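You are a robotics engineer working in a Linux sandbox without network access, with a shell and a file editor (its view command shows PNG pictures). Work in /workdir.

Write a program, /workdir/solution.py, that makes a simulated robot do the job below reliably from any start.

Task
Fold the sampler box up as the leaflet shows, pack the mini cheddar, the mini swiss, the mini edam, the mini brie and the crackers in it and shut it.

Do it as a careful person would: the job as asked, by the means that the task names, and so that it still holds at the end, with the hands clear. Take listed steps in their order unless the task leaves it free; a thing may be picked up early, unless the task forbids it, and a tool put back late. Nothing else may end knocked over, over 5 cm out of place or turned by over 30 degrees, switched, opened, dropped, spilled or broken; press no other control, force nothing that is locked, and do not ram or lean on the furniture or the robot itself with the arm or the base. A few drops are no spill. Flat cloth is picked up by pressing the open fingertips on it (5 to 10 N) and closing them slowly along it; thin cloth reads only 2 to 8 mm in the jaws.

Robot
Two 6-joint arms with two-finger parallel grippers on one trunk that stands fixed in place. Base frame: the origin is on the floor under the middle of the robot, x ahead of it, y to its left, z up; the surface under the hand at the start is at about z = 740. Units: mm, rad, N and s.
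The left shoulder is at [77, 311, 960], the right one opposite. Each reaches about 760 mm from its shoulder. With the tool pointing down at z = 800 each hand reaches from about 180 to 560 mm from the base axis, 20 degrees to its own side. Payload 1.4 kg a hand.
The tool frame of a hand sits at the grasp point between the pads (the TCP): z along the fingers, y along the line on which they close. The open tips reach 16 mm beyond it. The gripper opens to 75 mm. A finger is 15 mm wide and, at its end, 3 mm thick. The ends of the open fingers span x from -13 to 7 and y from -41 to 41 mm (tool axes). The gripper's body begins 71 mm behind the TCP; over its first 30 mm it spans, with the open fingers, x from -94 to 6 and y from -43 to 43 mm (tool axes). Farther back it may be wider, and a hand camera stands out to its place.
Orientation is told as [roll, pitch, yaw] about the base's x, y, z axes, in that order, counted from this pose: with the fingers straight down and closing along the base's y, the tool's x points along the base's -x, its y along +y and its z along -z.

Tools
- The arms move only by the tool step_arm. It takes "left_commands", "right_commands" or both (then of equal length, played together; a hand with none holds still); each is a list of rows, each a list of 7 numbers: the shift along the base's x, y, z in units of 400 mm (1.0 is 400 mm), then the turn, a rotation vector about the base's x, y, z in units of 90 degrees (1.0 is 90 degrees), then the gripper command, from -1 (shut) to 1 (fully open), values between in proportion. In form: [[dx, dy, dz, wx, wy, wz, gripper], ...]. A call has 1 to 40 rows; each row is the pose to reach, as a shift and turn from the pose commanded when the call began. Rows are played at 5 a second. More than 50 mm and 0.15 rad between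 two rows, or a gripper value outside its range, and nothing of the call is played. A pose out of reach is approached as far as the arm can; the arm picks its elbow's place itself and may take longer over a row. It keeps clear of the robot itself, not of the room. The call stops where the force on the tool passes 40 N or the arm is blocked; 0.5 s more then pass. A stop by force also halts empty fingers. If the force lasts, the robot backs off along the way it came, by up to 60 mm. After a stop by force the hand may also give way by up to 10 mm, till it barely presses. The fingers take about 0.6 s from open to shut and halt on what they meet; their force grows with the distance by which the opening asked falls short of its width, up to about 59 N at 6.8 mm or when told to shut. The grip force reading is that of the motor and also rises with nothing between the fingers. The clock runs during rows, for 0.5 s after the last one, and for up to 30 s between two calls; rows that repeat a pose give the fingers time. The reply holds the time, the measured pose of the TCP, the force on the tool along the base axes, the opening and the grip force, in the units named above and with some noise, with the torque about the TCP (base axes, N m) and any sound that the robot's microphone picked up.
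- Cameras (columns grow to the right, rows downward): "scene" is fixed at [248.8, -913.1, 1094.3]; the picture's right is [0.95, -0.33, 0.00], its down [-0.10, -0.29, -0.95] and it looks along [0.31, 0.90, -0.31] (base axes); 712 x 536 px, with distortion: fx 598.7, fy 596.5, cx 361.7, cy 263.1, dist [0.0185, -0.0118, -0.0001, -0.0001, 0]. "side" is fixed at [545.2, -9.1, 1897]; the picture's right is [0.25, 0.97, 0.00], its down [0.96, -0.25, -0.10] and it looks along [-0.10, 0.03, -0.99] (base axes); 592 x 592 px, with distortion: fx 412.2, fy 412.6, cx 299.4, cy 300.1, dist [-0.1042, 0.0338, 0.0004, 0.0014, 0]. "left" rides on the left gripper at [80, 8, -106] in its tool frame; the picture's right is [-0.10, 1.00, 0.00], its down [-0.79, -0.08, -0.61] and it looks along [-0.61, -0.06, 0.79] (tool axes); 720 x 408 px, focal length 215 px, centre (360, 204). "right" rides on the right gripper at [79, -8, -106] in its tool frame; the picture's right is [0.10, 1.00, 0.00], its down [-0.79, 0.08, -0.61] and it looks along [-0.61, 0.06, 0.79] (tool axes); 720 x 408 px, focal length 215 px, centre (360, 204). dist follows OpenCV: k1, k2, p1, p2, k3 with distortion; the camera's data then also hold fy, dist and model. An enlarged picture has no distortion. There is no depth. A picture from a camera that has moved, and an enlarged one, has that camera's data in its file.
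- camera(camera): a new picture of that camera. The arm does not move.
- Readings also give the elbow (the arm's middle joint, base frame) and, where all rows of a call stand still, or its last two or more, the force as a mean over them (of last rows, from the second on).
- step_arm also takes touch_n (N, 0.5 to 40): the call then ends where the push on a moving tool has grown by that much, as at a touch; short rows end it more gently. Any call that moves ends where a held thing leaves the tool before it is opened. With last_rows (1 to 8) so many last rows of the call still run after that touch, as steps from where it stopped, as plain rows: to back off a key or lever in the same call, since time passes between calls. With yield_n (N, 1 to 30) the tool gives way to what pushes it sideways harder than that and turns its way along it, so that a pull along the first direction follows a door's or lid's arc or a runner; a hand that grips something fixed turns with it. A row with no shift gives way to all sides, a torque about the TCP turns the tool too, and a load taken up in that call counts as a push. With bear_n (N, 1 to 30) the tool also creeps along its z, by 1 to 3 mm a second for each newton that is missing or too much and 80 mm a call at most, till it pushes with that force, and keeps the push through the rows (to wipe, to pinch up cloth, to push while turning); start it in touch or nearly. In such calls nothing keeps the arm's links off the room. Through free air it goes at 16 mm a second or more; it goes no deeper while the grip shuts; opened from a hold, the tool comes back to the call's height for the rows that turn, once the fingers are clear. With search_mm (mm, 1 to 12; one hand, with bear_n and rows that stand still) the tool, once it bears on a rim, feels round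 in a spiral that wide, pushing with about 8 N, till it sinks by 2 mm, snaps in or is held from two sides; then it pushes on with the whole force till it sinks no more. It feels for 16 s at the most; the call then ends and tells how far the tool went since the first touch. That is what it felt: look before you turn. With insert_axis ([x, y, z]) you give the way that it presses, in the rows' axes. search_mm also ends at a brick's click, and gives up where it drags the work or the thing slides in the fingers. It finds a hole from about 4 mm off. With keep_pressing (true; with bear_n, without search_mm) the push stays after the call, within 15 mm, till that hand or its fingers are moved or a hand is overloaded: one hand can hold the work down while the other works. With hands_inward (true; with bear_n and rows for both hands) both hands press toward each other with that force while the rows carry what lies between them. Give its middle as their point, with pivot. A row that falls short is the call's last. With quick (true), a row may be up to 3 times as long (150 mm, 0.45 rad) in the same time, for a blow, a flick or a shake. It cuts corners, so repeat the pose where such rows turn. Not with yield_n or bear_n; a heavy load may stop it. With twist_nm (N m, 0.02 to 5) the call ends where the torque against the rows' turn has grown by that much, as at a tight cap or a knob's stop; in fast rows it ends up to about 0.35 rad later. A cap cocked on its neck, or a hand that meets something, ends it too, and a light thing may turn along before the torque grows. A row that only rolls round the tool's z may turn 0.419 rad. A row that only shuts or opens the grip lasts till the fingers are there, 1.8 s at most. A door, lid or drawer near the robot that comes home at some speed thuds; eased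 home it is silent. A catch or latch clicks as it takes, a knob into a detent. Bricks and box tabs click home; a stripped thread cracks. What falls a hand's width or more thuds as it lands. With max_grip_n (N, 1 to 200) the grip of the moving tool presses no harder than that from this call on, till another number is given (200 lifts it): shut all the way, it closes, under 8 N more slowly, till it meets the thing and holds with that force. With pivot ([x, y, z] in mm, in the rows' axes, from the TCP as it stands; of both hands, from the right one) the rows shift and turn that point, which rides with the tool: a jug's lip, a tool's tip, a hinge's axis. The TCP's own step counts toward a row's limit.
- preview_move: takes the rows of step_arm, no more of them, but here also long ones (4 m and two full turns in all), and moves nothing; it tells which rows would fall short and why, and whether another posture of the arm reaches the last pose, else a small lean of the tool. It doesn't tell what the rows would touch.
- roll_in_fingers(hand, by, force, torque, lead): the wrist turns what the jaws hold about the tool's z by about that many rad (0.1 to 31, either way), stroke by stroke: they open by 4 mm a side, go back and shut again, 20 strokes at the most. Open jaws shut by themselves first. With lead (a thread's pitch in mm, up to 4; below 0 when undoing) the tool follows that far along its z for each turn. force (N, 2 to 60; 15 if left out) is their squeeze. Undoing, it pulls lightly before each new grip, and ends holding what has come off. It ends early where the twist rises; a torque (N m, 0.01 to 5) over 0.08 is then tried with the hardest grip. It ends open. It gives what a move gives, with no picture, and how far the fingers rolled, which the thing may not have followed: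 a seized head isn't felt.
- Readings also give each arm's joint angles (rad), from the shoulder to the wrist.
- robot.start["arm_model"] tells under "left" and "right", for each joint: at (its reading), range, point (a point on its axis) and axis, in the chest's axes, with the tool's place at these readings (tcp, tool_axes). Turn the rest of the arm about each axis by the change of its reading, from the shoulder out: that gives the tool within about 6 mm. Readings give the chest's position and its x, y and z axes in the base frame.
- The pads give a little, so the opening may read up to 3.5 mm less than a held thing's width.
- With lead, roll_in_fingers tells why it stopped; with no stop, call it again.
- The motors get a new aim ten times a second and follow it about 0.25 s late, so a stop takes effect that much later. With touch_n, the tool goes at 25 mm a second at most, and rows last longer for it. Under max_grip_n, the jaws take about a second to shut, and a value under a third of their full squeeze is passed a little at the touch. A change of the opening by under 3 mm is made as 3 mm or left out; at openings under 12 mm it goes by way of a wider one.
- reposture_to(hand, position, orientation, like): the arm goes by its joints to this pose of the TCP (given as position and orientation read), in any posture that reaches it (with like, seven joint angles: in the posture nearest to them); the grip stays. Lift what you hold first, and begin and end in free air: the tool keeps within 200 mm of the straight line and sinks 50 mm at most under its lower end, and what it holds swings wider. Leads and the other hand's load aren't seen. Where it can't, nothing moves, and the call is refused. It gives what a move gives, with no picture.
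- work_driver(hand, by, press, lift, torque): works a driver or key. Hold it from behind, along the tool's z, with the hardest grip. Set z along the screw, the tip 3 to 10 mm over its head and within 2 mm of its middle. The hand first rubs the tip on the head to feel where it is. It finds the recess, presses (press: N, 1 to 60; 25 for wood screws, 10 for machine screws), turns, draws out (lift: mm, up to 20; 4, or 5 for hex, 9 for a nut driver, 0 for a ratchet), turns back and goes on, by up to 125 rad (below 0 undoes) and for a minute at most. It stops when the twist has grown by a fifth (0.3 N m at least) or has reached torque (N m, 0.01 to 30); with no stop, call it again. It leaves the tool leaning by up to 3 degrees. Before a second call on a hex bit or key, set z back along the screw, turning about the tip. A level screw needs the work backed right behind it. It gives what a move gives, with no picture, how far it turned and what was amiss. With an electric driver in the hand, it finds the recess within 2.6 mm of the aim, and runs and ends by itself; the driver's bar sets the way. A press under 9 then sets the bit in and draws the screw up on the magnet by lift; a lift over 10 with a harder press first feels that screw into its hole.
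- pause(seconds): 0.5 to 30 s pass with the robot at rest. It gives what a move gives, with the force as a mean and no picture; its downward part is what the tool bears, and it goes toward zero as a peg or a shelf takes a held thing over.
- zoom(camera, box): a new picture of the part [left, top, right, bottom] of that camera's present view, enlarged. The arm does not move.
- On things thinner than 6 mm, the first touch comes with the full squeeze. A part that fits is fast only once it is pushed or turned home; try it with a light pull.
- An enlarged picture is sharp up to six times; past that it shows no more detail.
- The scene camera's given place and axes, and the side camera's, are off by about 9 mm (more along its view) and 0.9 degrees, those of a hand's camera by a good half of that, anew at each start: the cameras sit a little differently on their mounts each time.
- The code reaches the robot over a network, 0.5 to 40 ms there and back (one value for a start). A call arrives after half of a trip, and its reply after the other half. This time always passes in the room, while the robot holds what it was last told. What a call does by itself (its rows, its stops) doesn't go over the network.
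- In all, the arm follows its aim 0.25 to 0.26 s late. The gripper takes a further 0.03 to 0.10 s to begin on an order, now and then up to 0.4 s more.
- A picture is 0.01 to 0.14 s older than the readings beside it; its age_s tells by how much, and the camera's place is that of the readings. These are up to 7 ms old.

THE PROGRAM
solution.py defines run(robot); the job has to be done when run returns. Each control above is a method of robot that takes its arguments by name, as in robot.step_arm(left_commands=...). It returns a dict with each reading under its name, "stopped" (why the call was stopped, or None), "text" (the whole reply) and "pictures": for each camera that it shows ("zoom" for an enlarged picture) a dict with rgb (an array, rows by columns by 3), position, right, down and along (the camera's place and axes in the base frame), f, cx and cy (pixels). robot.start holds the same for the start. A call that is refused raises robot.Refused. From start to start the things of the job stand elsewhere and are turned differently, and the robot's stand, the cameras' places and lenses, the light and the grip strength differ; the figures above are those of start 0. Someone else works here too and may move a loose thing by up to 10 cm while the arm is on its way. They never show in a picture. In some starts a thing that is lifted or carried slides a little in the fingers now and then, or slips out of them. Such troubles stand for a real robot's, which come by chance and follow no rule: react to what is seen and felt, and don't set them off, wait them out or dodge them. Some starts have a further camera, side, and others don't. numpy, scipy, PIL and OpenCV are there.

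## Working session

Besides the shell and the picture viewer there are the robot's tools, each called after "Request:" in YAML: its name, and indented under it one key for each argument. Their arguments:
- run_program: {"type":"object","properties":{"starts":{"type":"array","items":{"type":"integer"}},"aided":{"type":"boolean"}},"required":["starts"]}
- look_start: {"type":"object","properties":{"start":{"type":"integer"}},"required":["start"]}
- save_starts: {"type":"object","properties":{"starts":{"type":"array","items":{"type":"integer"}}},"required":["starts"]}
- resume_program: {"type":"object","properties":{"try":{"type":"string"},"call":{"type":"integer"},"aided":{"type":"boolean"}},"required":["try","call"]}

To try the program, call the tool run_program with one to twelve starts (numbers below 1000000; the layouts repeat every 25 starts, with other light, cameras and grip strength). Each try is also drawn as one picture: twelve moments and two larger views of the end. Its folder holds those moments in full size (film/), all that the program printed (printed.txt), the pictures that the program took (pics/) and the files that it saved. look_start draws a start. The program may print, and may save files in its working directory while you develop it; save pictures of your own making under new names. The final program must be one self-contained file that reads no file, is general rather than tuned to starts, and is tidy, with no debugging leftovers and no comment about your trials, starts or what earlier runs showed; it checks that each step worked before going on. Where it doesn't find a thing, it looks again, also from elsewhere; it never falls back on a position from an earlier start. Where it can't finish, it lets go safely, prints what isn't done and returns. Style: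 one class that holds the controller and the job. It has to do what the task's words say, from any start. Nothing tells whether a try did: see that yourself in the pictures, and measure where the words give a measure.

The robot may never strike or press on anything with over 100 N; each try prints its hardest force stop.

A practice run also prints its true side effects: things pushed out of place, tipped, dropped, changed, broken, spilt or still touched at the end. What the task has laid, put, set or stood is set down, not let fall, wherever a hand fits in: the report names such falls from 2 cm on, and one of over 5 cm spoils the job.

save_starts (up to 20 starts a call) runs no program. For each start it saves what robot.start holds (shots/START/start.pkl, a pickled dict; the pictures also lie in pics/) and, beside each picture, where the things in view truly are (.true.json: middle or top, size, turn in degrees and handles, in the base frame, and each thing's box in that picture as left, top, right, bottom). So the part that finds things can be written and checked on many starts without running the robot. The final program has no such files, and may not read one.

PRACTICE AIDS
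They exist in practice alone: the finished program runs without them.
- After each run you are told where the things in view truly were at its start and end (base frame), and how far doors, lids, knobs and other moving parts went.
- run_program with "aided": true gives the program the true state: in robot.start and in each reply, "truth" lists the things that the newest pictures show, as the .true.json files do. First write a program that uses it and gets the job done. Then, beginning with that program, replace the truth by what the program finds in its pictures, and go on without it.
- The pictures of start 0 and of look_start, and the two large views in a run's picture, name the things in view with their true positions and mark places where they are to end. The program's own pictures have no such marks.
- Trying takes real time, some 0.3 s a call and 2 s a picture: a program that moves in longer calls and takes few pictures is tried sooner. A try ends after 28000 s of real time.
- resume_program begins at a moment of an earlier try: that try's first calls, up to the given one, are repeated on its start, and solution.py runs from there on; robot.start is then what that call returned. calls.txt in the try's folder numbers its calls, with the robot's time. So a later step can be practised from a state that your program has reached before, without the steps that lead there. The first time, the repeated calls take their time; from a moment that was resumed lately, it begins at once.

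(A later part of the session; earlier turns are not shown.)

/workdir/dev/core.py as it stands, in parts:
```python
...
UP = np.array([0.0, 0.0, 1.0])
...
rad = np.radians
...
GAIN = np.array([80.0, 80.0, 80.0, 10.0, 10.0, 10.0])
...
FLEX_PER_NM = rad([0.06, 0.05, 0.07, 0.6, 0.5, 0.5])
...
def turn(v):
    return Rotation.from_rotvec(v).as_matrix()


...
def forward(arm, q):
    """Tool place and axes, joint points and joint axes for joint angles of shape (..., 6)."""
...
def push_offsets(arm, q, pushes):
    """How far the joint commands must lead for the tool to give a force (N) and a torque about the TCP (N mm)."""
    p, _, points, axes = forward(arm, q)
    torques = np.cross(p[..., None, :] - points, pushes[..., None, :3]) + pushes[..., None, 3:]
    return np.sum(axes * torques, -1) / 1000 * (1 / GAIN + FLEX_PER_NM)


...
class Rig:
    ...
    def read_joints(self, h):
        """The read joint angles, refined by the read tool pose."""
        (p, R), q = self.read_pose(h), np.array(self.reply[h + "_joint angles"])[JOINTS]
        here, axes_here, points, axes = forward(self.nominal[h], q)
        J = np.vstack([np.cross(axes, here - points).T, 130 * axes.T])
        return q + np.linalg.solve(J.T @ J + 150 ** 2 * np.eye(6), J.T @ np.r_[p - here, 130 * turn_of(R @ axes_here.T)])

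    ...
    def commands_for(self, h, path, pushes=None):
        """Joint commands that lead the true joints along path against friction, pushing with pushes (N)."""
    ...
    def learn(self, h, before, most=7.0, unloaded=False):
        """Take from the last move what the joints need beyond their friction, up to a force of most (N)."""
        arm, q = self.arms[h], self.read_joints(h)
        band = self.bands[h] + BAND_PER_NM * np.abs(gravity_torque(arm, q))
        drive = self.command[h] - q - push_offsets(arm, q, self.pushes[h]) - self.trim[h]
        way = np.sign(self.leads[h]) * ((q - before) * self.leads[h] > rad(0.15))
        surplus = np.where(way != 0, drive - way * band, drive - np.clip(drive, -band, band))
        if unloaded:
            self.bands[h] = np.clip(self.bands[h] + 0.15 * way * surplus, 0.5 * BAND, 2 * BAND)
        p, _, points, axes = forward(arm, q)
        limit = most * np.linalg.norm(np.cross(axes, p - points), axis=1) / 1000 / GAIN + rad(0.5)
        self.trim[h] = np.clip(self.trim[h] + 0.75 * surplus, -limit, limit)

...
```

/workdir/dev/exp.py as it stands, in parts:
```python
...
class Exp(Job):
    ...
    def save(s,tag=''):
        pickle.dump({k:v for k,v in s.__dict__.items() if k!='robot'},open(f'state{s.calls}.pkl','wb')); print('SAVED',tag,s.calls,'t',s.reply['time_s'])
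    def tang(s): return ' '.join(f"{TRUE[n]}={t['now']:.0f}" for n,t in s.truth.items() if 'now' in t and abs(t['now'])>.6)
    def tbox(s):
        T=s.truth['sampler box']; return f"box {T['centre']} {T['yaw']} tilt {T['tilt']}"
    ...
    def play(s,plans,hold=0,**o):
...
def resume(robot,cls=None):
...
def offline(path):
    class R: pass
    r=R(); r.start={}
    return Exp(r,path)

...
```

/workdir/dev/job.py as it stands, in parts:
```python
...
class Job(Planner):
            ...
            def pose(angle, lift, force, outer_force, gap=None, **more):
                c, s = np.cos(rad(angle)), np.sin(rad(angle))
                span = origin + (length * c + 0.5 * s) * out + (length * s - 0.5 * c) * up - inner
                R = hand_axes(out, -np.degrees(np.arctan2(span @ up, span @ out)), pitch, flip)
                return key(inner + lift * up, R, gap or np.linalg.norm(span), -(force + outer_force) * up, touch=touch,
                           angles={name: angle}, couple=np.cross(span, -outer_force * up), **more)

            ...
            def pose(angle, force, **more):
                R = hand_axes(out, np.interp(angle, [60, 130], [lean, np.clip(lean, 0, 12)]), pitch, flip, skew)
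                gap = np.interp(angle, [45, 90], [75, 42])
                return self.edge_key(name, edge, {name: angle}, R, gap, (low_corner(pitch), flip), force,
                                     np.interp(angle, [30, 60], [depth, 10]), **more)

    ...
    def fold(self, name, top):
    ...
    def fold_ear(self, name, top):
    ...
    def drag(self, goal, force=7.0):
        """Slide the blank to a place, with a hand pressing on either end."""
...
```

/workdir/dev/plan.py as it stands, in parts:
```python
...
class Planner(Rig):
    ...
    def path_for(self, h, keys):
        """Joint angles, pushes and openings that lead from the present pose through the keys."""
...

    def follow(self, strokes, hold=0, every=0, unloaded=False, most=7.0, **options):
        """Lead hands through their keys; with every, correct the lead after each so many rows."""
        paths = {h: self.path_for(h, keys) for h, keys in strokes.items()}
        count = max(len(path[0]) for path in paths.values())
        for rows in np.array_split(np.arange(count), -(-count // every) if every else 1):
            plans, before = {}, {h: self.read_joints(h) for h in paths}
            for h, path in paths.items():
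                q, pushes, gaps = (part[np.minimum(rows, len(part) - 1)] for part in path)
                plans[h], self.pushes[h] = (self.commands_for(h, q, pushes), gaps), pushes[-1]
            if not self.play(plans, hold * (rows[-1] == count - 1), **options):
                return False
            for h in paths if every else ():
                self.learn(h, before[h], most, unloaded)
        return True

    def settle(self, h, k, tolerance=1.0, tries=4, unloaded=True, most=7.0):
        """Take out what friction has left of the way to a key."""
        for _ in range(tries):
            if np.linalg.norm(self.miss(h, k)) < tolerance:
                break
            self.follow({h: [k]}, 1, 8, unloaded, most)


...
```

```bash
cd /workdir; cat dev/job.py; cat dev/exp.py; cat dev/tl.py dev/crop.py dev/truths.py
```

```text
from plan import *

# Panels that are first lifted off the table: length, and the stretch of the crease where the fingers fit.
FLAT_FOLDS = {"side": (53.3, (-80, 80)), "wing": (45.0, (220, 312)), "flap": (44.5, (-65, 65)), "inner": (51.3, (-22, 22))}
CREASE_MOMENT = 265.0
EAR_MOMENT = 66.0


def spread(values, weight=0.0, best=0.0):
    return {v: weight * abs(v - best) for v in values}


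def best_of(options):
    return max(options, key=lambda o: merit(o.margin) - o.cost, default=None)


def rest_angle(folded):
    return max(0.0, min(0.58 * (folded - 11), 0.54 * folded))


class Job(Planner):
    watch = 0

    def crease(self, name, along, **angles):
        """A point on a crease, the way out along the flat panel and the way that the panel folds."""
        panel = PANELS[name]
        R, t = self.frames(**angles)[panel.parent]
        return t + R @ (panel.point + np.abs(panel.axis) * along), R @ np.cross(UP, panel.axis), R[:, 2]

    def pin_options(self, h, panel, spots, force=24.0):
        R, t = self.frames()[panel]

        def family(spot, heading, pitch):
            axes, point = hand_axes(turn(UP * rad(heading))[0], pitch=pitch), t + R @ [*spot, 2.5]
            touch = (low_corner(pitch), 0)
            return [key(point + 65 * UP, axes, 65, touch=touch), key(point + 6 * UP, axes, 65, step=18, touch=touch),
                    key(point - UP, axes, 65, step=4, touch=touch), key(point, axes, 65, -force * UP, touch=touch)]

        spots = {spot: cost for spot, cost in spots.items() if (t + R @ [*spot, 0])[0] > self.table_edge + 45}
        return self.options(h, family, {"spot": spots, "heading": spread(range(0, 360, 24)),
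                                        "pitch": spread((-15, 0, 15, 30), 0.008)}, ("base", "lid", "back", "front", "top"), 300)

    def pinch_options(self, h, name, top):
        """One fingertip holds the card down by a crease, the other nips the panel's edge and lifts it."""
        length, (first, last) = FLAT_FOLDS[name.strip("+-")]
        inside = (75 - length) / 2 + 3

        def family(along, flip, pitch):
            origin, out, up = hinges[along]
            touch, inner = (low_corner(pitch), -flip), origin - inside * out + 2.5 * up

            def pose(angle, lift, force, outer_force, gap=None, **more):
                c, s = np.cos(rad(angle)), np.sin(rad(angle))
                span = origin + (length * c + 0.5 * s) * out + (length * s - 0.5 * c) * up - inner
                R = hand_axes(out, -np.degrees(np.arctan2(span @ up, span @ out)), pitch, flip)
                return key(inner + lift * up, R, gap or np.linalg.norm(span), -(force + outer_force) * up, touch=touch,
                           angles={name: angle}, couple=np.cross(span, -outer_force * up), **more)

            return ([pose(0, 65, 0, 0, 75), pose(0, 6, 0, 0, 75, step=10), pose(0, -2, 0, 0, 75, step=3),
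                     pose(0, 0, 22, 5, 75), pose(0, 0, 22, 5, opening=0)]
                    + [pose(angle, 0, 28, -min(angle / 15, 1) * CREASE_MOMENT / length, opening=0)
                       for angle in (2, 5, 9, 15, *np.linspace(15, top, 4)[1:])]
                    + [pose(top / 2, 0, 15, 0, opening=0), pose(top / 2, 0, 4, 0, 75), pose(top / 2, 65, 0, 0, 75, step=18)])

        hinges = {along: self.crease(name, along) for along in np.linspace(first, last, 5)}
        hinges = {along: (origin, out, up) for along, (origin, out, up) in hinges.items()
                  if (origin - inside * out)[0] > self.table_edge + 10
                  and not (origin + (length + 16) * out)[0] < self.table_edge < (origin + length * out)[0] + 4}
        return self.options(h, family, {"along": spread(hinges, 0.001), "flip": spread((1, -1)),
                                        "pitch": spread((-15, 0, 15, 30), 0.03)}, (name, PANELS[name].parent, "front"))

    def edge_key(self, name, edge, angles, R, gap, touch, force, depth, clear=0.0, step=6.0, slope=0.0):
        """The finger, reaching depth past a panel's edge (a point of it), pushes on its outer face."""
        axes, origin = self.frames(**angles)[name]
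        normal, radial = axes[:, 2], axes @ np.cross(UP, PANELS[name].axis)
        across, corner = np.cross(radial, normal), origin + axes @ [*edge, -CARD / 2]
        down = turn(across * rad(-slope)) @ unit(R[:, 2] - across * (R[:, 2] @ across))
        facing = np.cross(down, across)
        if down @ normal > 0:
            down, facing = -radial, normal
        slant = max(np.arccos(np.clip(facing @ normal, -1, 1)) - rad(25), 0)
        return key(corner + depth * down - clear * facing, R, gap, force * (normal - np.tan(slant) * radial), step, touch, angles)

    def fold_options(self, h, name, top):
        """A pad under a lifted edge pushes the panel over to top degrees and eases it back."""
        length, (first, last) = FLAT_FOLDS[name.strip("+-")]
        panel, start = PANELS[name], self.angles[name]
        out, binding = self.crease(name, 0)[1], 0.45 * (panel.parent == "base")

        def family(along, flip, skew, lean, pitch):
            edge = (panel.point + np.abs(panel.axis) * along + length * np.cross(UP, panel.axis))[:2]
            depth = np.clip((length * np.sin(rad(start)) - 2) / np.cos(rad(lean)), 4, 10)

            def pose(angle, force, **more):
                R = hand_axes(out, np.interp(angle, [60, 130], [lean, np.clip(lean, 0, 12)]), pitch, flip, skew)
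                gap = np.interp(angle, [45, 90], [75, 42])
                return self.edge_key(name, edge, {name: angle}, R, gap, (low_corner(pitch), flip), force,
                                     np.interp(angle, [30, 60], [depth, 10]), **more)

            def need(angle):
                return min((angle - start) / 12, 1) * CREASE_MOMENT / (length - 10 * (angle > 60)) + binding * max(angle - 131, 0)

            near, away = pose(start, 0, clear=9, step=10), pose(rest_angle(top) - 3, 0, clear=10, step=10)
            return ([raised(near, 65), near, pose(start, 0, step=4)]
                    + [pose(angle, need(angle)) for angle in (start + 6, start + 14, 40, 55, 70, *np.linspace(90, top, 6))]
                    + [pose(0.85 * top, 3, step=10), pose(0.7 * top, 1.5, step=10), away, raised(away, 45)])

        return self.options(h, family, {"along": spread(np.linspace(first, last, 5), 0.001), "flip": spread((1, -1)),
                                        "skew": spread((-15, 0, 15), 0.06), "lean": spread((-5, 5, 15, 28), 0.03, 28),
                                        "pitch": spread((-15, 0, 15, 30), 0.012)}, (name,))

    def ear_options(self, h, name, top):
        """One finger sweeps an ear inward; the other, outside the wall, pinches it on to top degrees."""
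        side, sx, sy = PANELS[name].parent, (1 if "+" in name else -1), (1 if "b" in name else -1)
        out = self.crease(side, 0)[1]

        def family(lean, pitch, flip, skew):
            R = hand_axes(out, lean, pitch, flip, skew)
            leading = R[:, 0] @ self.frames()["base"][0][:, 1] * sy < 0
            touch, wall = (5 if leading else min(-18 + 0.4 * pitch, -5), -flip), 90 - lean

            def pose(angle, wall, clear=3.0, force=0.0, **more):
                angles, gap = {name: angle, side: wall}, np.interp(angle, [0, 80], [14, 66])
                axes, origin = self.frames(**angles)[name]
                point = origin + axes @ [sx * 129.0, sy * 132.0, -CARD / 2 - clear]
                return key(point, R, gap, force * axes[:, 2], touch=touch, angles=angles, **more)

            def pinch(angle, gap, **more):
                axes, origin = self.frames(**{side: wall})[side]
                point = origin + axes @ [sx * 129.0, sy * (98.2 - 34 * abs(np.cos(rad(angle)))), -CARD / 2]
                return key(point, R, gap, touch=(touch[0], flip), angles={name: angle, side: wall}, **more)

            rest, first = self.angles[side], self.angles[name]
            near = pose(first, rest, clear=24, step=9)
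            closed = 2 * CARD + 34 * np.sin(rad(top))
            away = raised(pinch(120, 75, step=10), 0, 20 * out)
            return ([raised(near, 50), near, pose(first, rest, clear=9)]
                    + [pose(angle, rest + 5, clear=np.interp(angle, [0, 90, 120], [9, 4, 0]), force=1.5, step=8)
                       for angle in np.linspace(first, 120, 7)[1:]]
                    + [pinch(125, 36), pinch(top, closed, opening=0 if top > 160 else None),
                       pinch(120, 40), away, raised(away, 50)])

        return self.options(h, family, {"lean": spread((-10, 0, 10, 20), 0.02, 15), "pitch": spread((-15, 0, 15, 30), 0.015),
                                        "flip": spread((1, -1)), "skew": spread((-15, 0, 15), 0.04)}, (name, side))

    def roll_options(self, h):
        """The rear finger raises the front wall and rolls the inner wall over; the other backs the wall and pinches it."""
        out = self.crease("front", 0)[1]
        start = {name: self.angles[name] for name in ("front", "top", "inner")}
        frame = box_frame(self.place)[0]

        def family(flip, lean, pitch):
            touch = (low_corner(pitch), -flip)

            def raising(front, bend, force, gap=3, clear=0, **more):
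                angles = {"front": front, "top": start["top"] + bend, "inner": start["inner"] + bend}
                return self.edge_key("inner", (0, -212.6), angles, hand_axes(out, lean, pitch, flip), gap, touch, force, depth,
                                     clear + 3, slope=-17, **more)

            def rolling(over, force=6.0, **more):
                c, s, reach = np.cos(rad(over)), np.sin(rad(over)), np.interp(over, [30, 60, 90, 130, 180], [42, 40, 36, 36, 45])
                rear = np.array([-99.5 + reach * s - 3 * c, 60.5 + reach * c + 3 * s]) + [np.interp(over, [90, 180], [-1.5, 3]), 0]
                span = rear - [-103.1 - np.interp(over, [30, 60, 95], [45, 12, 0]), min(40, rear[1])]
                tilt = min(np.degrees(np.arctan2(span[1], span[0])), lean)
                push = frame @ [0, np.interp(over, [30, 70, 110, 150], [0.6, 0, 0, 0.7]), -np.interp(over, [30, 70, 110, 170], [0.6, 1, 1, 0.2])]
                return key(self.spot("base", 0, rear[0], rear[1] - CARD / 2), hand_axes(out, tilt, pitch, flip),
                           min(span[0] / np.cos(rad(tilt)), 72), force * push, touch=touch,
                           angles={"front": 90, "top": 15, "inner": over - 15}, **more)

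            def astride(gap, height=14.0, push=(0, 0, 0), **more):
                return key(self.spot("base", 0, -98.3, height), hand_axes(out, 0, pitch, flip), gap, frame @ push,
                           touch=(touch[0], 0), angles={"front": 90, "top": 90, "inner": 90}, **more)

            edge = self.spot("inner", 0, -212.6, -CARD / 2)
            depth = np.clip(edge[2] - TABLE - 5, 3, 10)
            near = raising(start["front"], 0, 0, clear=9, step=10)
            return ([raised(near, 65), near, raising(start["front"], 0, 0, step=4)]
                    + [raising(front, min(front / 2, 7), min(front / 10, 1) * 3, step=8) for front in (5, 12, 25)]
                    + [raising(front, 7, 3, gap, step=10) for front, gap in ((40, 20), (60, 40), (78, 55))]
                    + [rolling(over) for over in (30, 45, 60, 75, 90, 105, 120, 135, 150, 165)]
                    + [astride(9, push=(0, 4, 0), opening=0), astride(9, 10, (0, 4, -10), opening=0), astride(40), astride(40, 90, step=15)])

        return self.options(h, family, {"flip": spread((1, -1)), "lean": spread((28, 35), 0.03, 35),
                                        "pitch": spread((-15, 0, 15, 30), 0.03)}, ("front", "top", "inner"))

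    def roll(self):
        spots = {(x, y): 0.004 * y + 0.008 * abs(x) for x in (-30, 0, 30) for y in (20, 40, 60)}
        stroke, pin = self.pinned("roll", self.roll_options, "base", spots)
        h, keys = stroke.hand, stroke.keys
        self.run_keys(h, keys[2:6], 0)
        self.run_keys(h, keys[6:9], 3, every=2)
        self.run_keys(h, keys[9:-4], self.watch, every=2, max_grip_n=35)
        self.run_keys(h, keys[-4:-2], 1, hold=5)
        self.run_keys(h, keys[-2:], self.watch)
        self.release(stroke, pin)

    def begin(self, option):
        """Bring the hand to the stroke's second key, just clear of the work."""
        h, keys = option.hand, option.keys
        self.travel(h, option.q[0], keys[0].gap, 2)
        self.follow({h: keys[1:2]}, 1, 3)
        self.settle(h, keys[1])
        self.say("  settled", self.miss(h, keys[1]))

    def withdraw(self, h, shift=(0, 0, 65), gap=None):
        p, R = self.pose(h)
        gap = self.opening[h] if gap is None else gap
        tip = p + R[:, 2] * TIP
        self.follow({h: [key(tip, R, gap), key(tip + shift, R, gap, step=20)]})

    def stand_by(self, *hands):
        for h in hands or HANDS:
            self.travel(h, self.park(h))

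    def release(self, stroke, pin):
        self.stand_by(stroke.hand)
        self.withdraw(pin.hand)
        self.stand_by(pin.hand)

    def lift(self, name, top=40):
        stroke = best_of([o for h in HANDS for o in self.pinch_options(h, name, top)])
        self.chosen("lift " + name, stroke)
        h = stroke.hand
        self.begin(stroke)
        self.follow({h: stroke.keys[2:4]}, 1)
        self.follow({h: stroke.keys[4:5]}, 4, max_grip_n=15)
        self.run_keys(h, stroke.keys[5:], self.watch)
        self.stand_by(h)

    def pinned(self, tag, strokes, panel, spots, cost=None, force=24.0):
        """The best stroke, of either hand, with the other hand holding the panel down."""
        pairs = []
        for h in HANDS:
            options = strokes(h)
            pairs.append(self.best_pair(options, options and self.pin_options(OTHER[h], panel, spots, force), cost))
        score, stroke, pin = max(pairs, key=lambda pair: pair[0])
        self.chosen(f"{tag} {score:.1f}", stroke, pin)
        self.travel(pin.hand, pin.q[0], pin.keys[0].gap)
        self.follow({pin.hand: pin.keys[1:]})
        self.begin(stroke)
        return stroke, pin

    def fold(self, name, top):
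        panel = PANELS[name]
        across, middle = np.cross(UP, panel.axis)[:2], np.array([0, 251.0 * (panel.parent == "lid")])
        spots = {tuple(int(v) for v in middle + a * across + b * np.abs(panel.axis[:2])): 0.002 * (10 - a)
                 for a in (-55, -20, 10) for b in (-70, -35, 0, 35, 70)}

        def cost(stroke, pin):
            return 0.5 * ((stroke.pick["along"] - np.abs(panel.axis[:2]) @ pin.pick["spot"]) / 90) ** 2

        stroke, pin = self.pinned("fold " + name, lambda h: self.fold_options(h, name, top), panel.parent, spots, cost)
        self.run_keys(stroke.hand, stroke.keys[2:7], 0)
        self.run_keys(stroke.hand, stroke.keys[7:-7], 2*self.watch, every=2)
        self.run_keys(stroke.hand, stroke.keys[-7:-4], self.watch and 1, every=2, most=10)
        self.settle(stroke.hand, stroke.keys[-5], 2.5, 2, False, 10)
        self.probe(stroke.hand, stroke.keys[-5])
        self.run_keys(stroke.hand, stroke.keys[-4:], 0, every=2)
        self.angles[name] = rest_angle(top)
        self.release(stroke, pin)

    def fold_ear(self, name, top):
        way = 1 if "b" in name else -1
        spots = {(x, way * y): 0.4 * ((y - 120) / 90) ** 2 for x in (-50, 0, 50) for y in (-20, 20, 60, 115)}
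        stroke, pin = self.pinned("ear " + name, lambda h: self.ear_options(h, name, top), "base", spots)
        self.run_keys(stroke.hand, stroke.keys[2:-4], self.watch, every=2)
        self.run_keys(stroke.hand, stroke.keys[-4:-3], self.watch, hold=3, max_grip_n=7)
        self.run_keys(stroke.hand, stroke.keys[-3:], self.watch)
        self.angles[name] = rest_angle(top)
        self.release(stroke, pin)

    def drag(self, goal, force=7.0):
        """Slide the blank to a place, with a hand pressing on either end."""
        change = goal - self.place
        change[2] = (change[2] + np.pi) % (2 * np.pi) - np.pi
        places = self.place + np.linspace(0, 1, 5)[:, None] * change
        front = "left" if np.cos(self.place[2]) < 0 else "right"
        strokes = {}
        for h, ys in ((front, (-128, -70)), (OTHER[front], (310, 250, 190))):
            def family(x, y, heading, pitch):
                keys, touch = [], (low_corner(pitch), 0)
                for place in places:
                    frame, origin = box_frame(place)
                    R, point = hand_axes(frame @ turn(UP * rad(heading))[0], pitch=pitch), origin + frame @ [x, y, 4]
                    way = np.r_[change[:2], 0] + change[2] * np.cross(UP, point - origin)
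                    keys.append(key(point, R, 40, force * (0.6 * unit(way) - UP), 9, touch))
                first, last = (key(k.p + k.R @ k.offset, k.R, 40, touch=touch) for k in (keys[0], keys[-1]))
                return [raised(first, 65), raised(first, 6), raised(first, -1), *keys, last, raised(last, 65)]

            supported = [x for x in (-50, 0, 50) if all((origin + frame @ [x, y, 0])[0] > self.table_edge + 35
                                                        for frame, origin in map(box_frame, places) for y in ys)]
            strokes[h] = best_of(self.options(h, family, {"x": spread(supported, 0.002), "y": spread(ys, 0.003, ys[0]),
                                                          "heading": spread(range(0, 360, 30)),
                                                          "pitch": spread((-15, 0, 15, 30), 0.008)}, tuple(PANELS)))
        self.chosen("drag", *strokes.values())
        for h, stroke in strokes.items():
            self.travel(h, stroke.q[0], 40)
        self.follow({h: stroke.keys[1:-2] for h, stroke in strokes.items()}, 1)
        self.say("  miss", [self.miss(h, stroke.keys[-3]) for h, stroke in strokes.items()])
        for h in HANDS:
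            self.withdraw(h)
        self.place = goal
        self.stand_by()


def raised(k, height, shift=0.0):
    return SimpleNamespace(**{**vars(k), "p": k.p + height * UP + shift, "step": 18.0})
from job import *
import pickle,os,time
np.set_printoptions(precision=1,suppress=True,linewidth=200)
TRUE={'front wall':'front','wall top':'top','inner wall':'inner','back wall':'back','lid':'lid','lid flap':'flap',
 'right side':'side+','left side':'side-','right front ear':'fear+','left front ear':'fear-','right back ear':'bear+','left back ear':'bear-','right lid wing':'wing+','left lid wing':'wing-'}
class Exp(Job):
    def __init__(s,robot,state=None):
        s.truth={}; s.calls=0
        if state:
            s.__dict__.update(pickle.load(open(state,'rb'))); s.robot=robot
            st=robot.start; robot.start=s.start0; [s.__dict__.setdefault(n,{h:np.zeros(6) for h in HANDS}) for n in ('pushes','trim','leads')]; s.__dict__.setdefault('bands',dict.fromkeys(HANDS,BAND))
            if 'left_position' in st: s.reply=st
        else:
            super().__init__(robot); s.start0=robot.start
        s.note(robot.start if not state else st)
    def note(s,r):
        for t in r.get('truth') or []: s.truth[t['name'].replace('sampler box ','')]=t
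    def call(s,name,**a):
        r=super().call(name,**a); s.note(r); s.calls+=1
        if name=='step_arm':
            with open('log.pkl','ab') as f: pickle.dump(dict(n=s.calls,t=r['time_s'],rows={h:len(a.get(h+'_commands',[])) for h in HANDS},**{h:dict(cmd=s.command[h].copy(),q=s.read_joints(h),F=s.force(h),gap=s.gap(h),push=s.pushes[h].copy(),trim=s.trim[h].copy()) for h in HANDS}),f)
        return r
    def save(s,tag=''):
        pickle.dump({k:v for k,v in s.__dict__.items() if k!='robot'},open(f'state{s.calls}.pkl','wb')); print('SAVED',tag,s.calls,'t',s.reply['time_s'])
    def tang(s): return ' '.join(f"{TRUE[n]}={t['now']:.0f}" for n,t in s.truth.items() if 'now' in t and abs(t['now'])>.6)
    def tbox(s):
        T=s.truth['sampler box']; return f"box {T['centre']} {T['yaw']} tilt {T['tilt']}"
    def use_truth(s):
        T=s.truth['sampler box']; s.place=np.array([*T['centre'][:2],rad(T['yaw'])])
    def P(s,*p): F,o=box_frame(s.place); return o+F@np.array(p,float)
    def D(s,*d): return box_frame(s.place)[0]@np.array(d,float)
    def inb(s,p): F,o=box_frame(s.place); return F.T@(p-o)
    def snap(s,cam,c,r):
        return s.look_close(cam,[s.P(*(np.array(c)+d)) for d in r*np.vstack([np.eye(3),-np.eye(3)])*[1,1,.6]],0)
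    def say(s,*a): print(*a)
    def chosen(s,tag,*os): print(tag,*(f"{o.hand} {o.margin:.1f} "+str({k:(v if isinstance(v,tuple) else round(float(v))) for k,v in o.pick.items()}).replace("'","") for o in os if o))
    def probe(s,h,k,cam=None):
        p=k.p+k.R@k.offset; s.look_close(cam or h,[p+d for d in 45*np.vstack([np.eye(3),-np.eye(3)])],0); s.snap('side',s.inb(p),90); F=box_frame(s.place)[0]
        print('  ',{n:round(float(v)) for n,v in k.angles.items()},'miss',F.T@s.miss(h,k),'F',F.T@s.force(h),'gap %.0f'%s.gap(h),' '.join(f"{TRUE[n]}={t['now']:.0f}" for n,t in s.truth.items() if TRUE.get(n) in k.angles or (len(k.angles)==1 and n in TRUE and PANELS[TRUE[n]].parent in k.angles) or ('top' in k.angles and TRUE.get(n,'x')[:4] in ('side','fear'))),s.reply.get('sound') or '')
    def run_keys(s,h,keys,watch=0,hold=0,**o):
        n=watch or len(keys)
        for i in range(0,len(keys),n):
            s.follow({h:keys[i:i+n]},hold=hold,**o)
            if watch: s.probe(h,keys[i:i+n][-1])
    def play(s,plans,hold=0,**o):
        args={}
        for h,(q,g) in plans.items():
            n=max(len(x[0]) for x in plans.values()); qq=q[np.minimum(np.linspace(0,n-1,min(n,24)).astype(int),len(q)-1)]
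            (p0,R0),(p,R)=(forward(s.nominal[h],x)[:2] for x in (s.command[h],qq))
            args[h+'_commands']=np.c_[(p-p0)/400,running_turns(R@R0.T)/(np.pi/2),np.zeros(len(p))].tolist()
        t=s.call('preview_move',**args)['text']
        if 'short' in t: print('PREVIEW',t[:200]); s.save('short'); raise SystemExit
        return super().play(plans,hold,**o)
def resume(robot,cls=None):
    import glob
    st=robot.start; S=os.getcwd().split('_')[-1]
    if 'arm_model' in st and st.get('time_s',1)<.01: return (cls or Exp)(robot)
    for f in sorted(glob.glob(f'/workdir/runs/*_{S}/state*.pkl'))[::-1]:
        r=pickle.load(open(f,'rb'))['reply']
        if -.1<st['time_s']-r['time_s']<1.5 and ('left_position' not in st or np.abs(np.r_[r['left_position'],r['right_position']]-np.r_[st['left_position'],st['right_position']]).max()<1.5):
            return (cls or Exp)(robot,f)
    raise SystemExit('no state')
def _truth(s,cam='side'):
    s.snap(cam,(0,80,0),300); T=s.truth['sampler box']; true=np.array([*T['centre'][:2],rad(T['yaw'])])
    if not hasattr(s,'bias'): s.bias=s.place-true
    s.place=true+s.bias
    for n,t in s.truth.items():
        if 'now' in t and n in TRUE: s.angles[TRUE[n]]=t['now']
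Exp.sync=_truth
def offline(path):
    class R: pass
    r=R(); r.start={}
    return Exp(r,path)

def _why(c,fn,*a,n=3):
    """explain the limits of the best few candidates"""
    orig=c.options
    def options(h,family,choices,touched=(),keep=40):
        picks=[dict(zip(choices,v)) for v in product(*choices.values())]; S=[family(**p) for p in picks]; out=[]
        for p,keys in zip(picks,S):
            P,R,G,F=(np.array([getattr(k,x) for k in keys]) for x in ('p','R','gap','push')); q,room=inverse(c.arms[h],P,R); m={f'ik{room.argmin()}':room.min()/.12}
            if room.min()>-.15:
                ch=chest_room(arm_balls(c.arms[h],q+push_offsets(c.arms[h],q,F))); m['chest']=ch.min()/22; C,r=hand_balls(P,R,G); m['table']=(C[...,2]-r-TABLE)[:,~IS_TIP].min()/4
                for i,k in enumerate(keys):
                    for nm,f in c.frames(**k.angles).items():
                        d=block_room(panel_block(nm,f),C[i],r); m[f'{nm}@{i}']=(d[~IS_TIP].min()+7 if nm in touched else d.min())/4
            out.append((min(m.values()),p,sorted(m.items(),key=lambda x:x[1])[:3]))
        for m,p,w in sorted(out,key=lambda x:-x[0])[:n]: print('   ',h,*[f'{k}={v if isinstance(v,tuple) else round(float(v))}' for k,v in p.items()],'|',*[f'{k}:{v:.1f}' for k,v in w])
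        return []
    c.options=options; fn(*a); del c.options
Exp.why=_why

def logs(path):
    out=[]
    with open(path,'rb') as f:
        while True:
            try: out.append(pickle.load(f))
            except EOFError: return out
from exp import *
import sys,glob
# tl.py run hand n0 n1 state
run=glob.glob(f'/workdir/runs/{sys.argv[1]}*')[0]; L=logs(run+'/log.pkl'); h=sys.argv[2]; n0,n1=map(int,sys.argv[3:5])
c=offline(glob.glob(f'/workdir/runs/*_{run.split("_")[-1]}/state{sys.argv[5]}.pkl')[-1]); F=box_frame(c.place)[0]
for l in L:
    if n0<=l['n']<=n1 and l['rows'][h]:
        d=l[h]; q=d['q']+c.arms[h].offset+c.give(h,d['q'],d['cmd']-d['q']); p,R=forward(c.arms[h],q)[:2]
        print(l['n'],l['rows'][h],c.inb(p+R@[0,d['gap']/2,15]),c.inb(p+R@[0,-d['gap']/2,15]),'F',F.T@d['F'],'trim',np.degrees(d['trim']),*(('lag',np.degrees(d['cmd']-d['q']),'q',np.degrees(q).round()) if len(sys.argv)>6 else ()))
import sys,cv2,numpy as np
# crop.py cols width frac files...  -> dev/m.png (central crop, tight tiles)
cols,w,fr=int(sys.argv[1]),int(sys.argv[2]),float(sys.argv[3]); T=[]
for f in sys.argv[4:]:
    im=cv2.imread(f); H,W=im.shape[:2]; a=min(W,int(W*fr)); b=min(H,int(a*.75)); im=im[(H-b)//2:(H+b)//2,(W-a)//2:(W+a)//2]
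    im=cv2.resize(im,(w,int(w*b/a)),interpolation=cv2.INTER_AREA); t=np.zeros((int(w*.75),w,3),np.uint8); t[:im.shape[0]]=im[:t.shape[0]]
    cv2.putText(t,f.split('/')[-1][:-4],(3,12),0,.4,(0,255,255)); T.append(t)
while len(T)%cols: T.append(T[0]*0)
cv2.imwrite('/workdir/dev/m.png',np.vstack([np.hstack(T[i:i+cols]) for i in range(0,len(T),cols)]))
import json,glob,numpy as np,pickle
def things(s):
    out={}
    for f in glob.glob(f'/workdir/shots/{s}/pics/*.true.json'):
        for t in json.load(open(f))['things']: out[t['name']]=t
    return out
if __name__=='__main__':
  for s in range(25):
    T=things(s); b=T['sampler box']
    st=pickle.load(open(f'/workdir/shots/{s}/start.pkl','rb'))
    print(s,b['centre'],b['size'],b['yaw'],T['sampler box inside']['size'],list(st['pictures']), len(T))
    print('    ',[(n[-7:],T[n]['centre'][:2],T[n]['size'],T[n]['yaw']) for n in T if not n.startswith('sampler')])
```

View /workdir/start0/pics/000_scene.png

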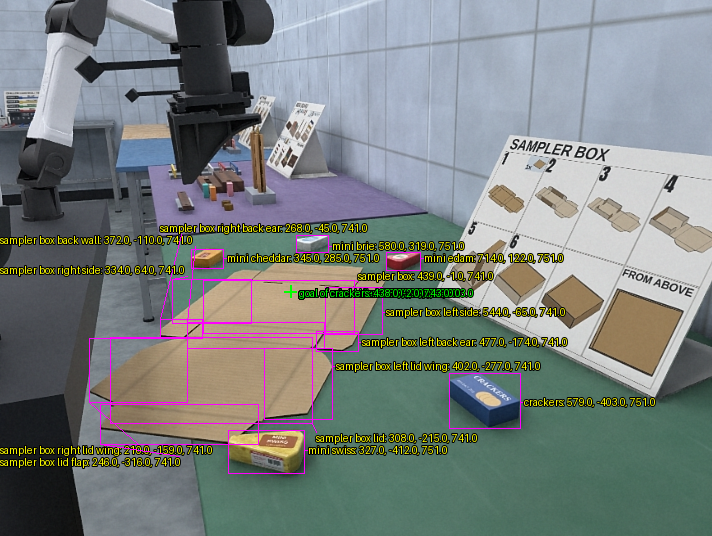

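View /workdir/start0/pics/000_side.png

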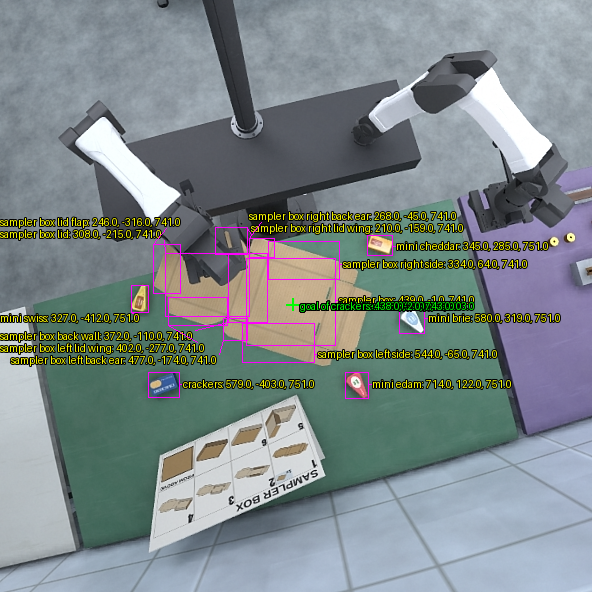

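```bash
cd /workdir; python3 - <<'E'
import re
s=open('dev/core.py').read()
s=s.replace("""        drive = self.command[h] - q - push_offsets(arm, q, self.pushes[h]) - self.trim[h]
""","""        stretch = 1 + GAIN * FLEX_PER_NM
        drive = self.command[h] - q - (push_offsets(arm, q, self.pushes[h]) + self.trim[h]) / stretch
""").replace("self.trim[h] + 0.75 * surplus, -limit","self.trim[h] + 0.75 * stretch * surplus, -limit")
open('dev/core.py','w').write(s)
s=open('dev/plan.py').read()
a=s.index("    def follow(");b=s.index("    def settle(")
s=s[:a]+'''    def follow(self, strokes, hold=0, every=0, unloaded=False, most=7.0, patience=0, **options):
        """Lead hands through their keys; with every, correct the lead after each so many rows and wait for a late hand."""
        paths = {h: self.path_for(h, keys) for h, keys in strokes.items()}
        count = max(len(path[0]) for path in paths.values())
        for rows in np.array_split(np.arange(count), -(-count // every) if every else 1):
            for _ in range(1 + patience):
                plans, aims, before = {}, {}, {h: self.read_joints(h) for h in paths}
                for h, path in paths.items():
                    q, pushes, gaps = (part[np.minimum(rows, len(part) - 1)] for part in path)
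                    plans[h], self.pushes[h] = (self.commands_for(h, q, pushes), gaps), pushes[-1]
                    aims[h] = forward(self.arms[h], q[-1])[0]
                if not self.play(plans, hold * (rows[-1] == count - 1), **options):
                    return False
                for h in paths if every else ():
                    self.learn(h, before[h], most, unloaded)
                if all(np.linalg.norm(self.pose(h)[0] - aims[h]) < 4.5 for h in paths):
                    break
                rows = rows[-1:]
        return True

'''+s[b:]
open('dev/plan.py','w').write(s)
s=open('dev/job.py').read()
s=s.replace("stroke.keys[7:-7], 2*self.watch, every=2)","stroke.keys[7:-7], 2*self.watch, every=2, patience=2)")
s=s.replace("self.watch and 1, every=2, most=10)","self.watch and 1, every=2, most=10, patience=2)")
s=s.replace("stroke.keys[2:-4], self.watch, every=2)","stroke.keys[2:-4], self.watch, every=2, patience=1, most=4)")
s=s.replace("for angle in np.linspace(first, 120, 7)[1:]]","for angle in (first / 2 + 5, 20, 40, 60, 80, 100, 120)]")
open('dev/job.py','w').write(s)
s=open('dev/exp.py').read()
s=s.replace("Exp.sync=_truth","""    s.blocks=[(turn(UP*rad(t['yaw'])),np.array(t['centre'],float)+np.r_[s.bias[:2],0],np.array(t['size'])/2+[3,3,3]) for n,t in s.truth.items() if n.startswith(('mini','crack')) and 'goal' not in n]
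Exp.sync=_truth""")
open('dev/exp.py','w').write(s)
E
cat > solution.py <<'E'
import sys
sys.path.insert(0,'/workdir/dev')
from exp import *
def run(robot):
    c=resume(robot); c.sync()
    def done(): c.sync(); print(c.tang(),c.tbox()); c.save()
    c.drag(np.array([395,-25,rad(180)])); done()
    c.watch=0; c.fold('side-',152); done()
    c.fold('side+',152); done()
    c.watch=3
    c.fold_ear('bear+',175); done()
    c.watch=0
    for n,t in (('bear-',175),('fear+',175),('fear-',175)): c.fold_ear(n,t); done()
E
python3 - <<'E'
import sys; sys.path.insert(0,'/workdir/dev')
from exp import *
c=offline('/workdir/runs/037_start22/state202.pkl')
for n,t in c.truth.items():
    if not 'now' in t: print(n,{k:v for k,v in t.items() if k in('centre','size','yaw')})
E
```

```text
sampler box {'centre': [401.0, 17.0, 741.0], 'size': [193.0, 203.0, 3.0], 'yaw': 178.0}
mini cheddar {'centre': [511.0, 260.0, 751.0], 'size': [66.0, 40.0, 22.0], 'yaw': 85.0}
inside {'size': [166.0, 166.0], 'yaw': 178.0}
mini swiss {'centre': [404.0, -555.0, 751.0], 'size': [75.0, 48.0, 22.0], 'yaw': -16.0}
mini edam {'centre': [383.0, 271.0, 751.0], 'size': [75.0, 48.0, 22.0], 'yaw': -17.0}
mini brie {'centre': [673.0, 206.0, 751.0], 'size': [75.0, 50.0, 22.0], 'yaw': -32.0}
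crackers {'centre': [508.0, -542.0, 751.0], 'size': [75.0, 42.0, 22.0], 'yaw': 56.0}
leaflet {'centre': [786.0, -126.0, 873.0], 'size': [420.0, 193.0, 265.0], 'yaw': -111.0}
```

Request:
resume_program:
  try: "037_start22"
  call: 202
  aided: true

```text
start 22: the program ran to its end; ended at 265 s after 103 calls; force stops 1, the hardest at 40 N; side effects: none; picture: runs/046_start22/film.png
truly, at the start (base frame, mm): sampler box middle [417.0, -21.0, 741.0], turned 174.0 degrees; mini cheddar middle [511.0, 260.0, 751.0], turned 85.0 degrees; sampler box inside top [417.0, -23.0, 743.0], turned 174.0 degrees; mini swiss middle [404.0, -555.0, 751.0], turned -16.0 degrees; mini edam middle [383.0, 271.0, 751.0], turned -17.0 degrees; mini brie middle [673.0, 206.0, 751.0], turned -32.0 degrees; crackers middle [508.0, -542.0, 751.0], turned 56.0 degrees; sampler box right front ear middle [307.0, 118.0, 741.0], turned to -0.0 degrees (shut 90.0, open 0.0); sampler box right side middle [294.0, -9.0, 741.0], turned to 0.0 degrees (shut 90.0, open 0.0); sampler box front wall middle [430.0, 107.0, 741.0], turned to -0.0 degrees (shut 90.0, open 0.0); sampler box wall top middle [432.0, 136.0, 741.0], turned to -0.0 degrees (shut 90.0, open 0.0); sampler box inner wall middle [435.0, 166.0, 741.0], turned to 0.0 degrees (shut 90.0, open 0.0); sampler box lid flap middle [380.0, -389.0, 741.0], turned to 0.0 degrees (shut 90.0, open 0.0); sampler box right back ear middle [282.0, -136.0, 741.0], turned to 0.0 degrees (shut 90.0, open 0.0); sampler box left front ear middle [552.0, 94.0, 741.0], turned to -0.0 degrees (shut 90.0, open 0.0); sampler box left side middle [539.0, -33.0, 741.0], turned to 0.0 degrees (shut 90.0, open 0.0)
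truly, at the end (base frame, mm): sampler box middle [339.0, 19.0, 742.0], turned 153.0 degrees; mini cheddar middle [511.0, 260.0, 751.0], turned 85.0 degrees; sampler box inside top [338.0, 18.0, 743.0], turned 153.0 degrees; mini swiss middle [404.0, -555.0, 751.0], turned -16.0 degrees; mini edam middle [383.0, 271.0, 751.0], turned -17.0 degrees; mini brie middle [673.0, 206.0, 751.0], turned -32.0 degrees; crackers middle [508.0, -542.0, 751.0], turned 56.0 degrees; sampler box left side middle [438.0, -31.0, 764.0], turned to 56.7 degrees (shut 90.0, open 0.0); sampler box left back ear middle [381.0, -145.0, 764.0], turned to 0.0 degrees (shut 90.0, open 0.0); sampler box back wall middle [282.0, -95.0, 742.0], turned to 0.0 degrees (shut 90.0, open 0.0); sampler box left front ear middle [496.0, 83.0, 763.0], turned to -1.4 degrees (shut 90.0, open 0.0); sampler box front wall middle [396.0, 134.0, 742.0], turned to -0.0 degrees (shut 90.0, open 0.0); sampler box right side middle [229.0, 74.0, 747.0], turned to 11.7 degrees (shut 90.0, open 0.0); sampler box wall top middle [410.0, 161.0, 742.0], turned to 1.2 degrees (shut 90.0, open 0.0); sampler box inner wall middle [423.0, 187.0, 744.0], turned to 4.0 degrees (shut 90.0, open 0.0); sampler box right back ear middle [172.0, -40.0, 747.0], turned to -0.1 degrees (shut 90.0, open 0.0)
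truly, parts that move: sampler box right front ear turns from 90 (shut) to 0 (open) degrees: -0 at the start, -0.1 to -0 on the way, -0.1 at the end; sampler box right side turns from 90 (shut) to 0 (open) degrees: 0 at the start, 0 to 11.7 on the way, 11.7 at the end; sampler box front wall turns from 90 (shut) to 0 (open) degrees: -0 at the start, -0 to 0.1 on the way, -0 at the end; sampler box wall top turns from 90 (shut) to 0 (open) degrees: -0 at the start, -0 to 1.2 on the way, 1.2 at the end; sampler box inner wall turns from 90 (shut) to 0 (open) degrees: 0 at the start, 0 to 4 on the way, 4 at the end; sampler box lid flap turns from 90 (shut) to 0 (open) degrees: 0 at the start, 0 to 14.2 on the way, 14.2 at the end; sampler box right back ear turns from 90 (shut) to 0 (open) degrees: 0 at the start, -0.1 to 0 on the way, -0.1 at the end; sampler box left front ear turns from 90 (shut) to 0 (open) degrees: -0 at the start, -2 to -0 on the way, -1.4 at the end
drag left 5.0 {x: 0, y: -128, heading: 30, pitch: 0} right 4.9 {x: 0, y: 310, heading: 60, pitch: 0}
  miss [array([-0.3, -2.9,  0.5]), array([-2.2, -7.2,  1.2])]
side+=12 top=1 inner=4 flap=14 side-=10 box [402.0, -21.0, 742.0] 180.0 tilt 0
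SAVED  218 t 201.5
fold side- 2.4 right 1.1 {along: 40, flip: -1, skew: 0, lean: 5, pitch: 30} left 3.9 {spot: (20, -35), heading: 216, pitch: -15}
  settled [-0.4 -0.3  0.3]
stopped: stopped in row 1 (right hand): the arm was blocked (hand on something outside); the commanded pose is now the measured one
stopped: stopped in row 5 (right hand): the force on the tool passed its limit at 40 N (the readings are from after the stop); the commanded pose is now the measured one
   {'side-': 152} miss [ 56.1   7.2 -20.8] F [-10.3   0.5  10.6] gap 42 fear-=-2 side-=62 bear-=0 
PREVIEW left hand would fall short: row 12, 13, 14, 15, 16, 17, 18, 19, 20 (row 12: joint 4 at its end (1 is at the shoulder); short by 28.0 mm and 0.035 rad; no clear posture reaches the last pose from here;
SAVED short 305 t 264.7
```

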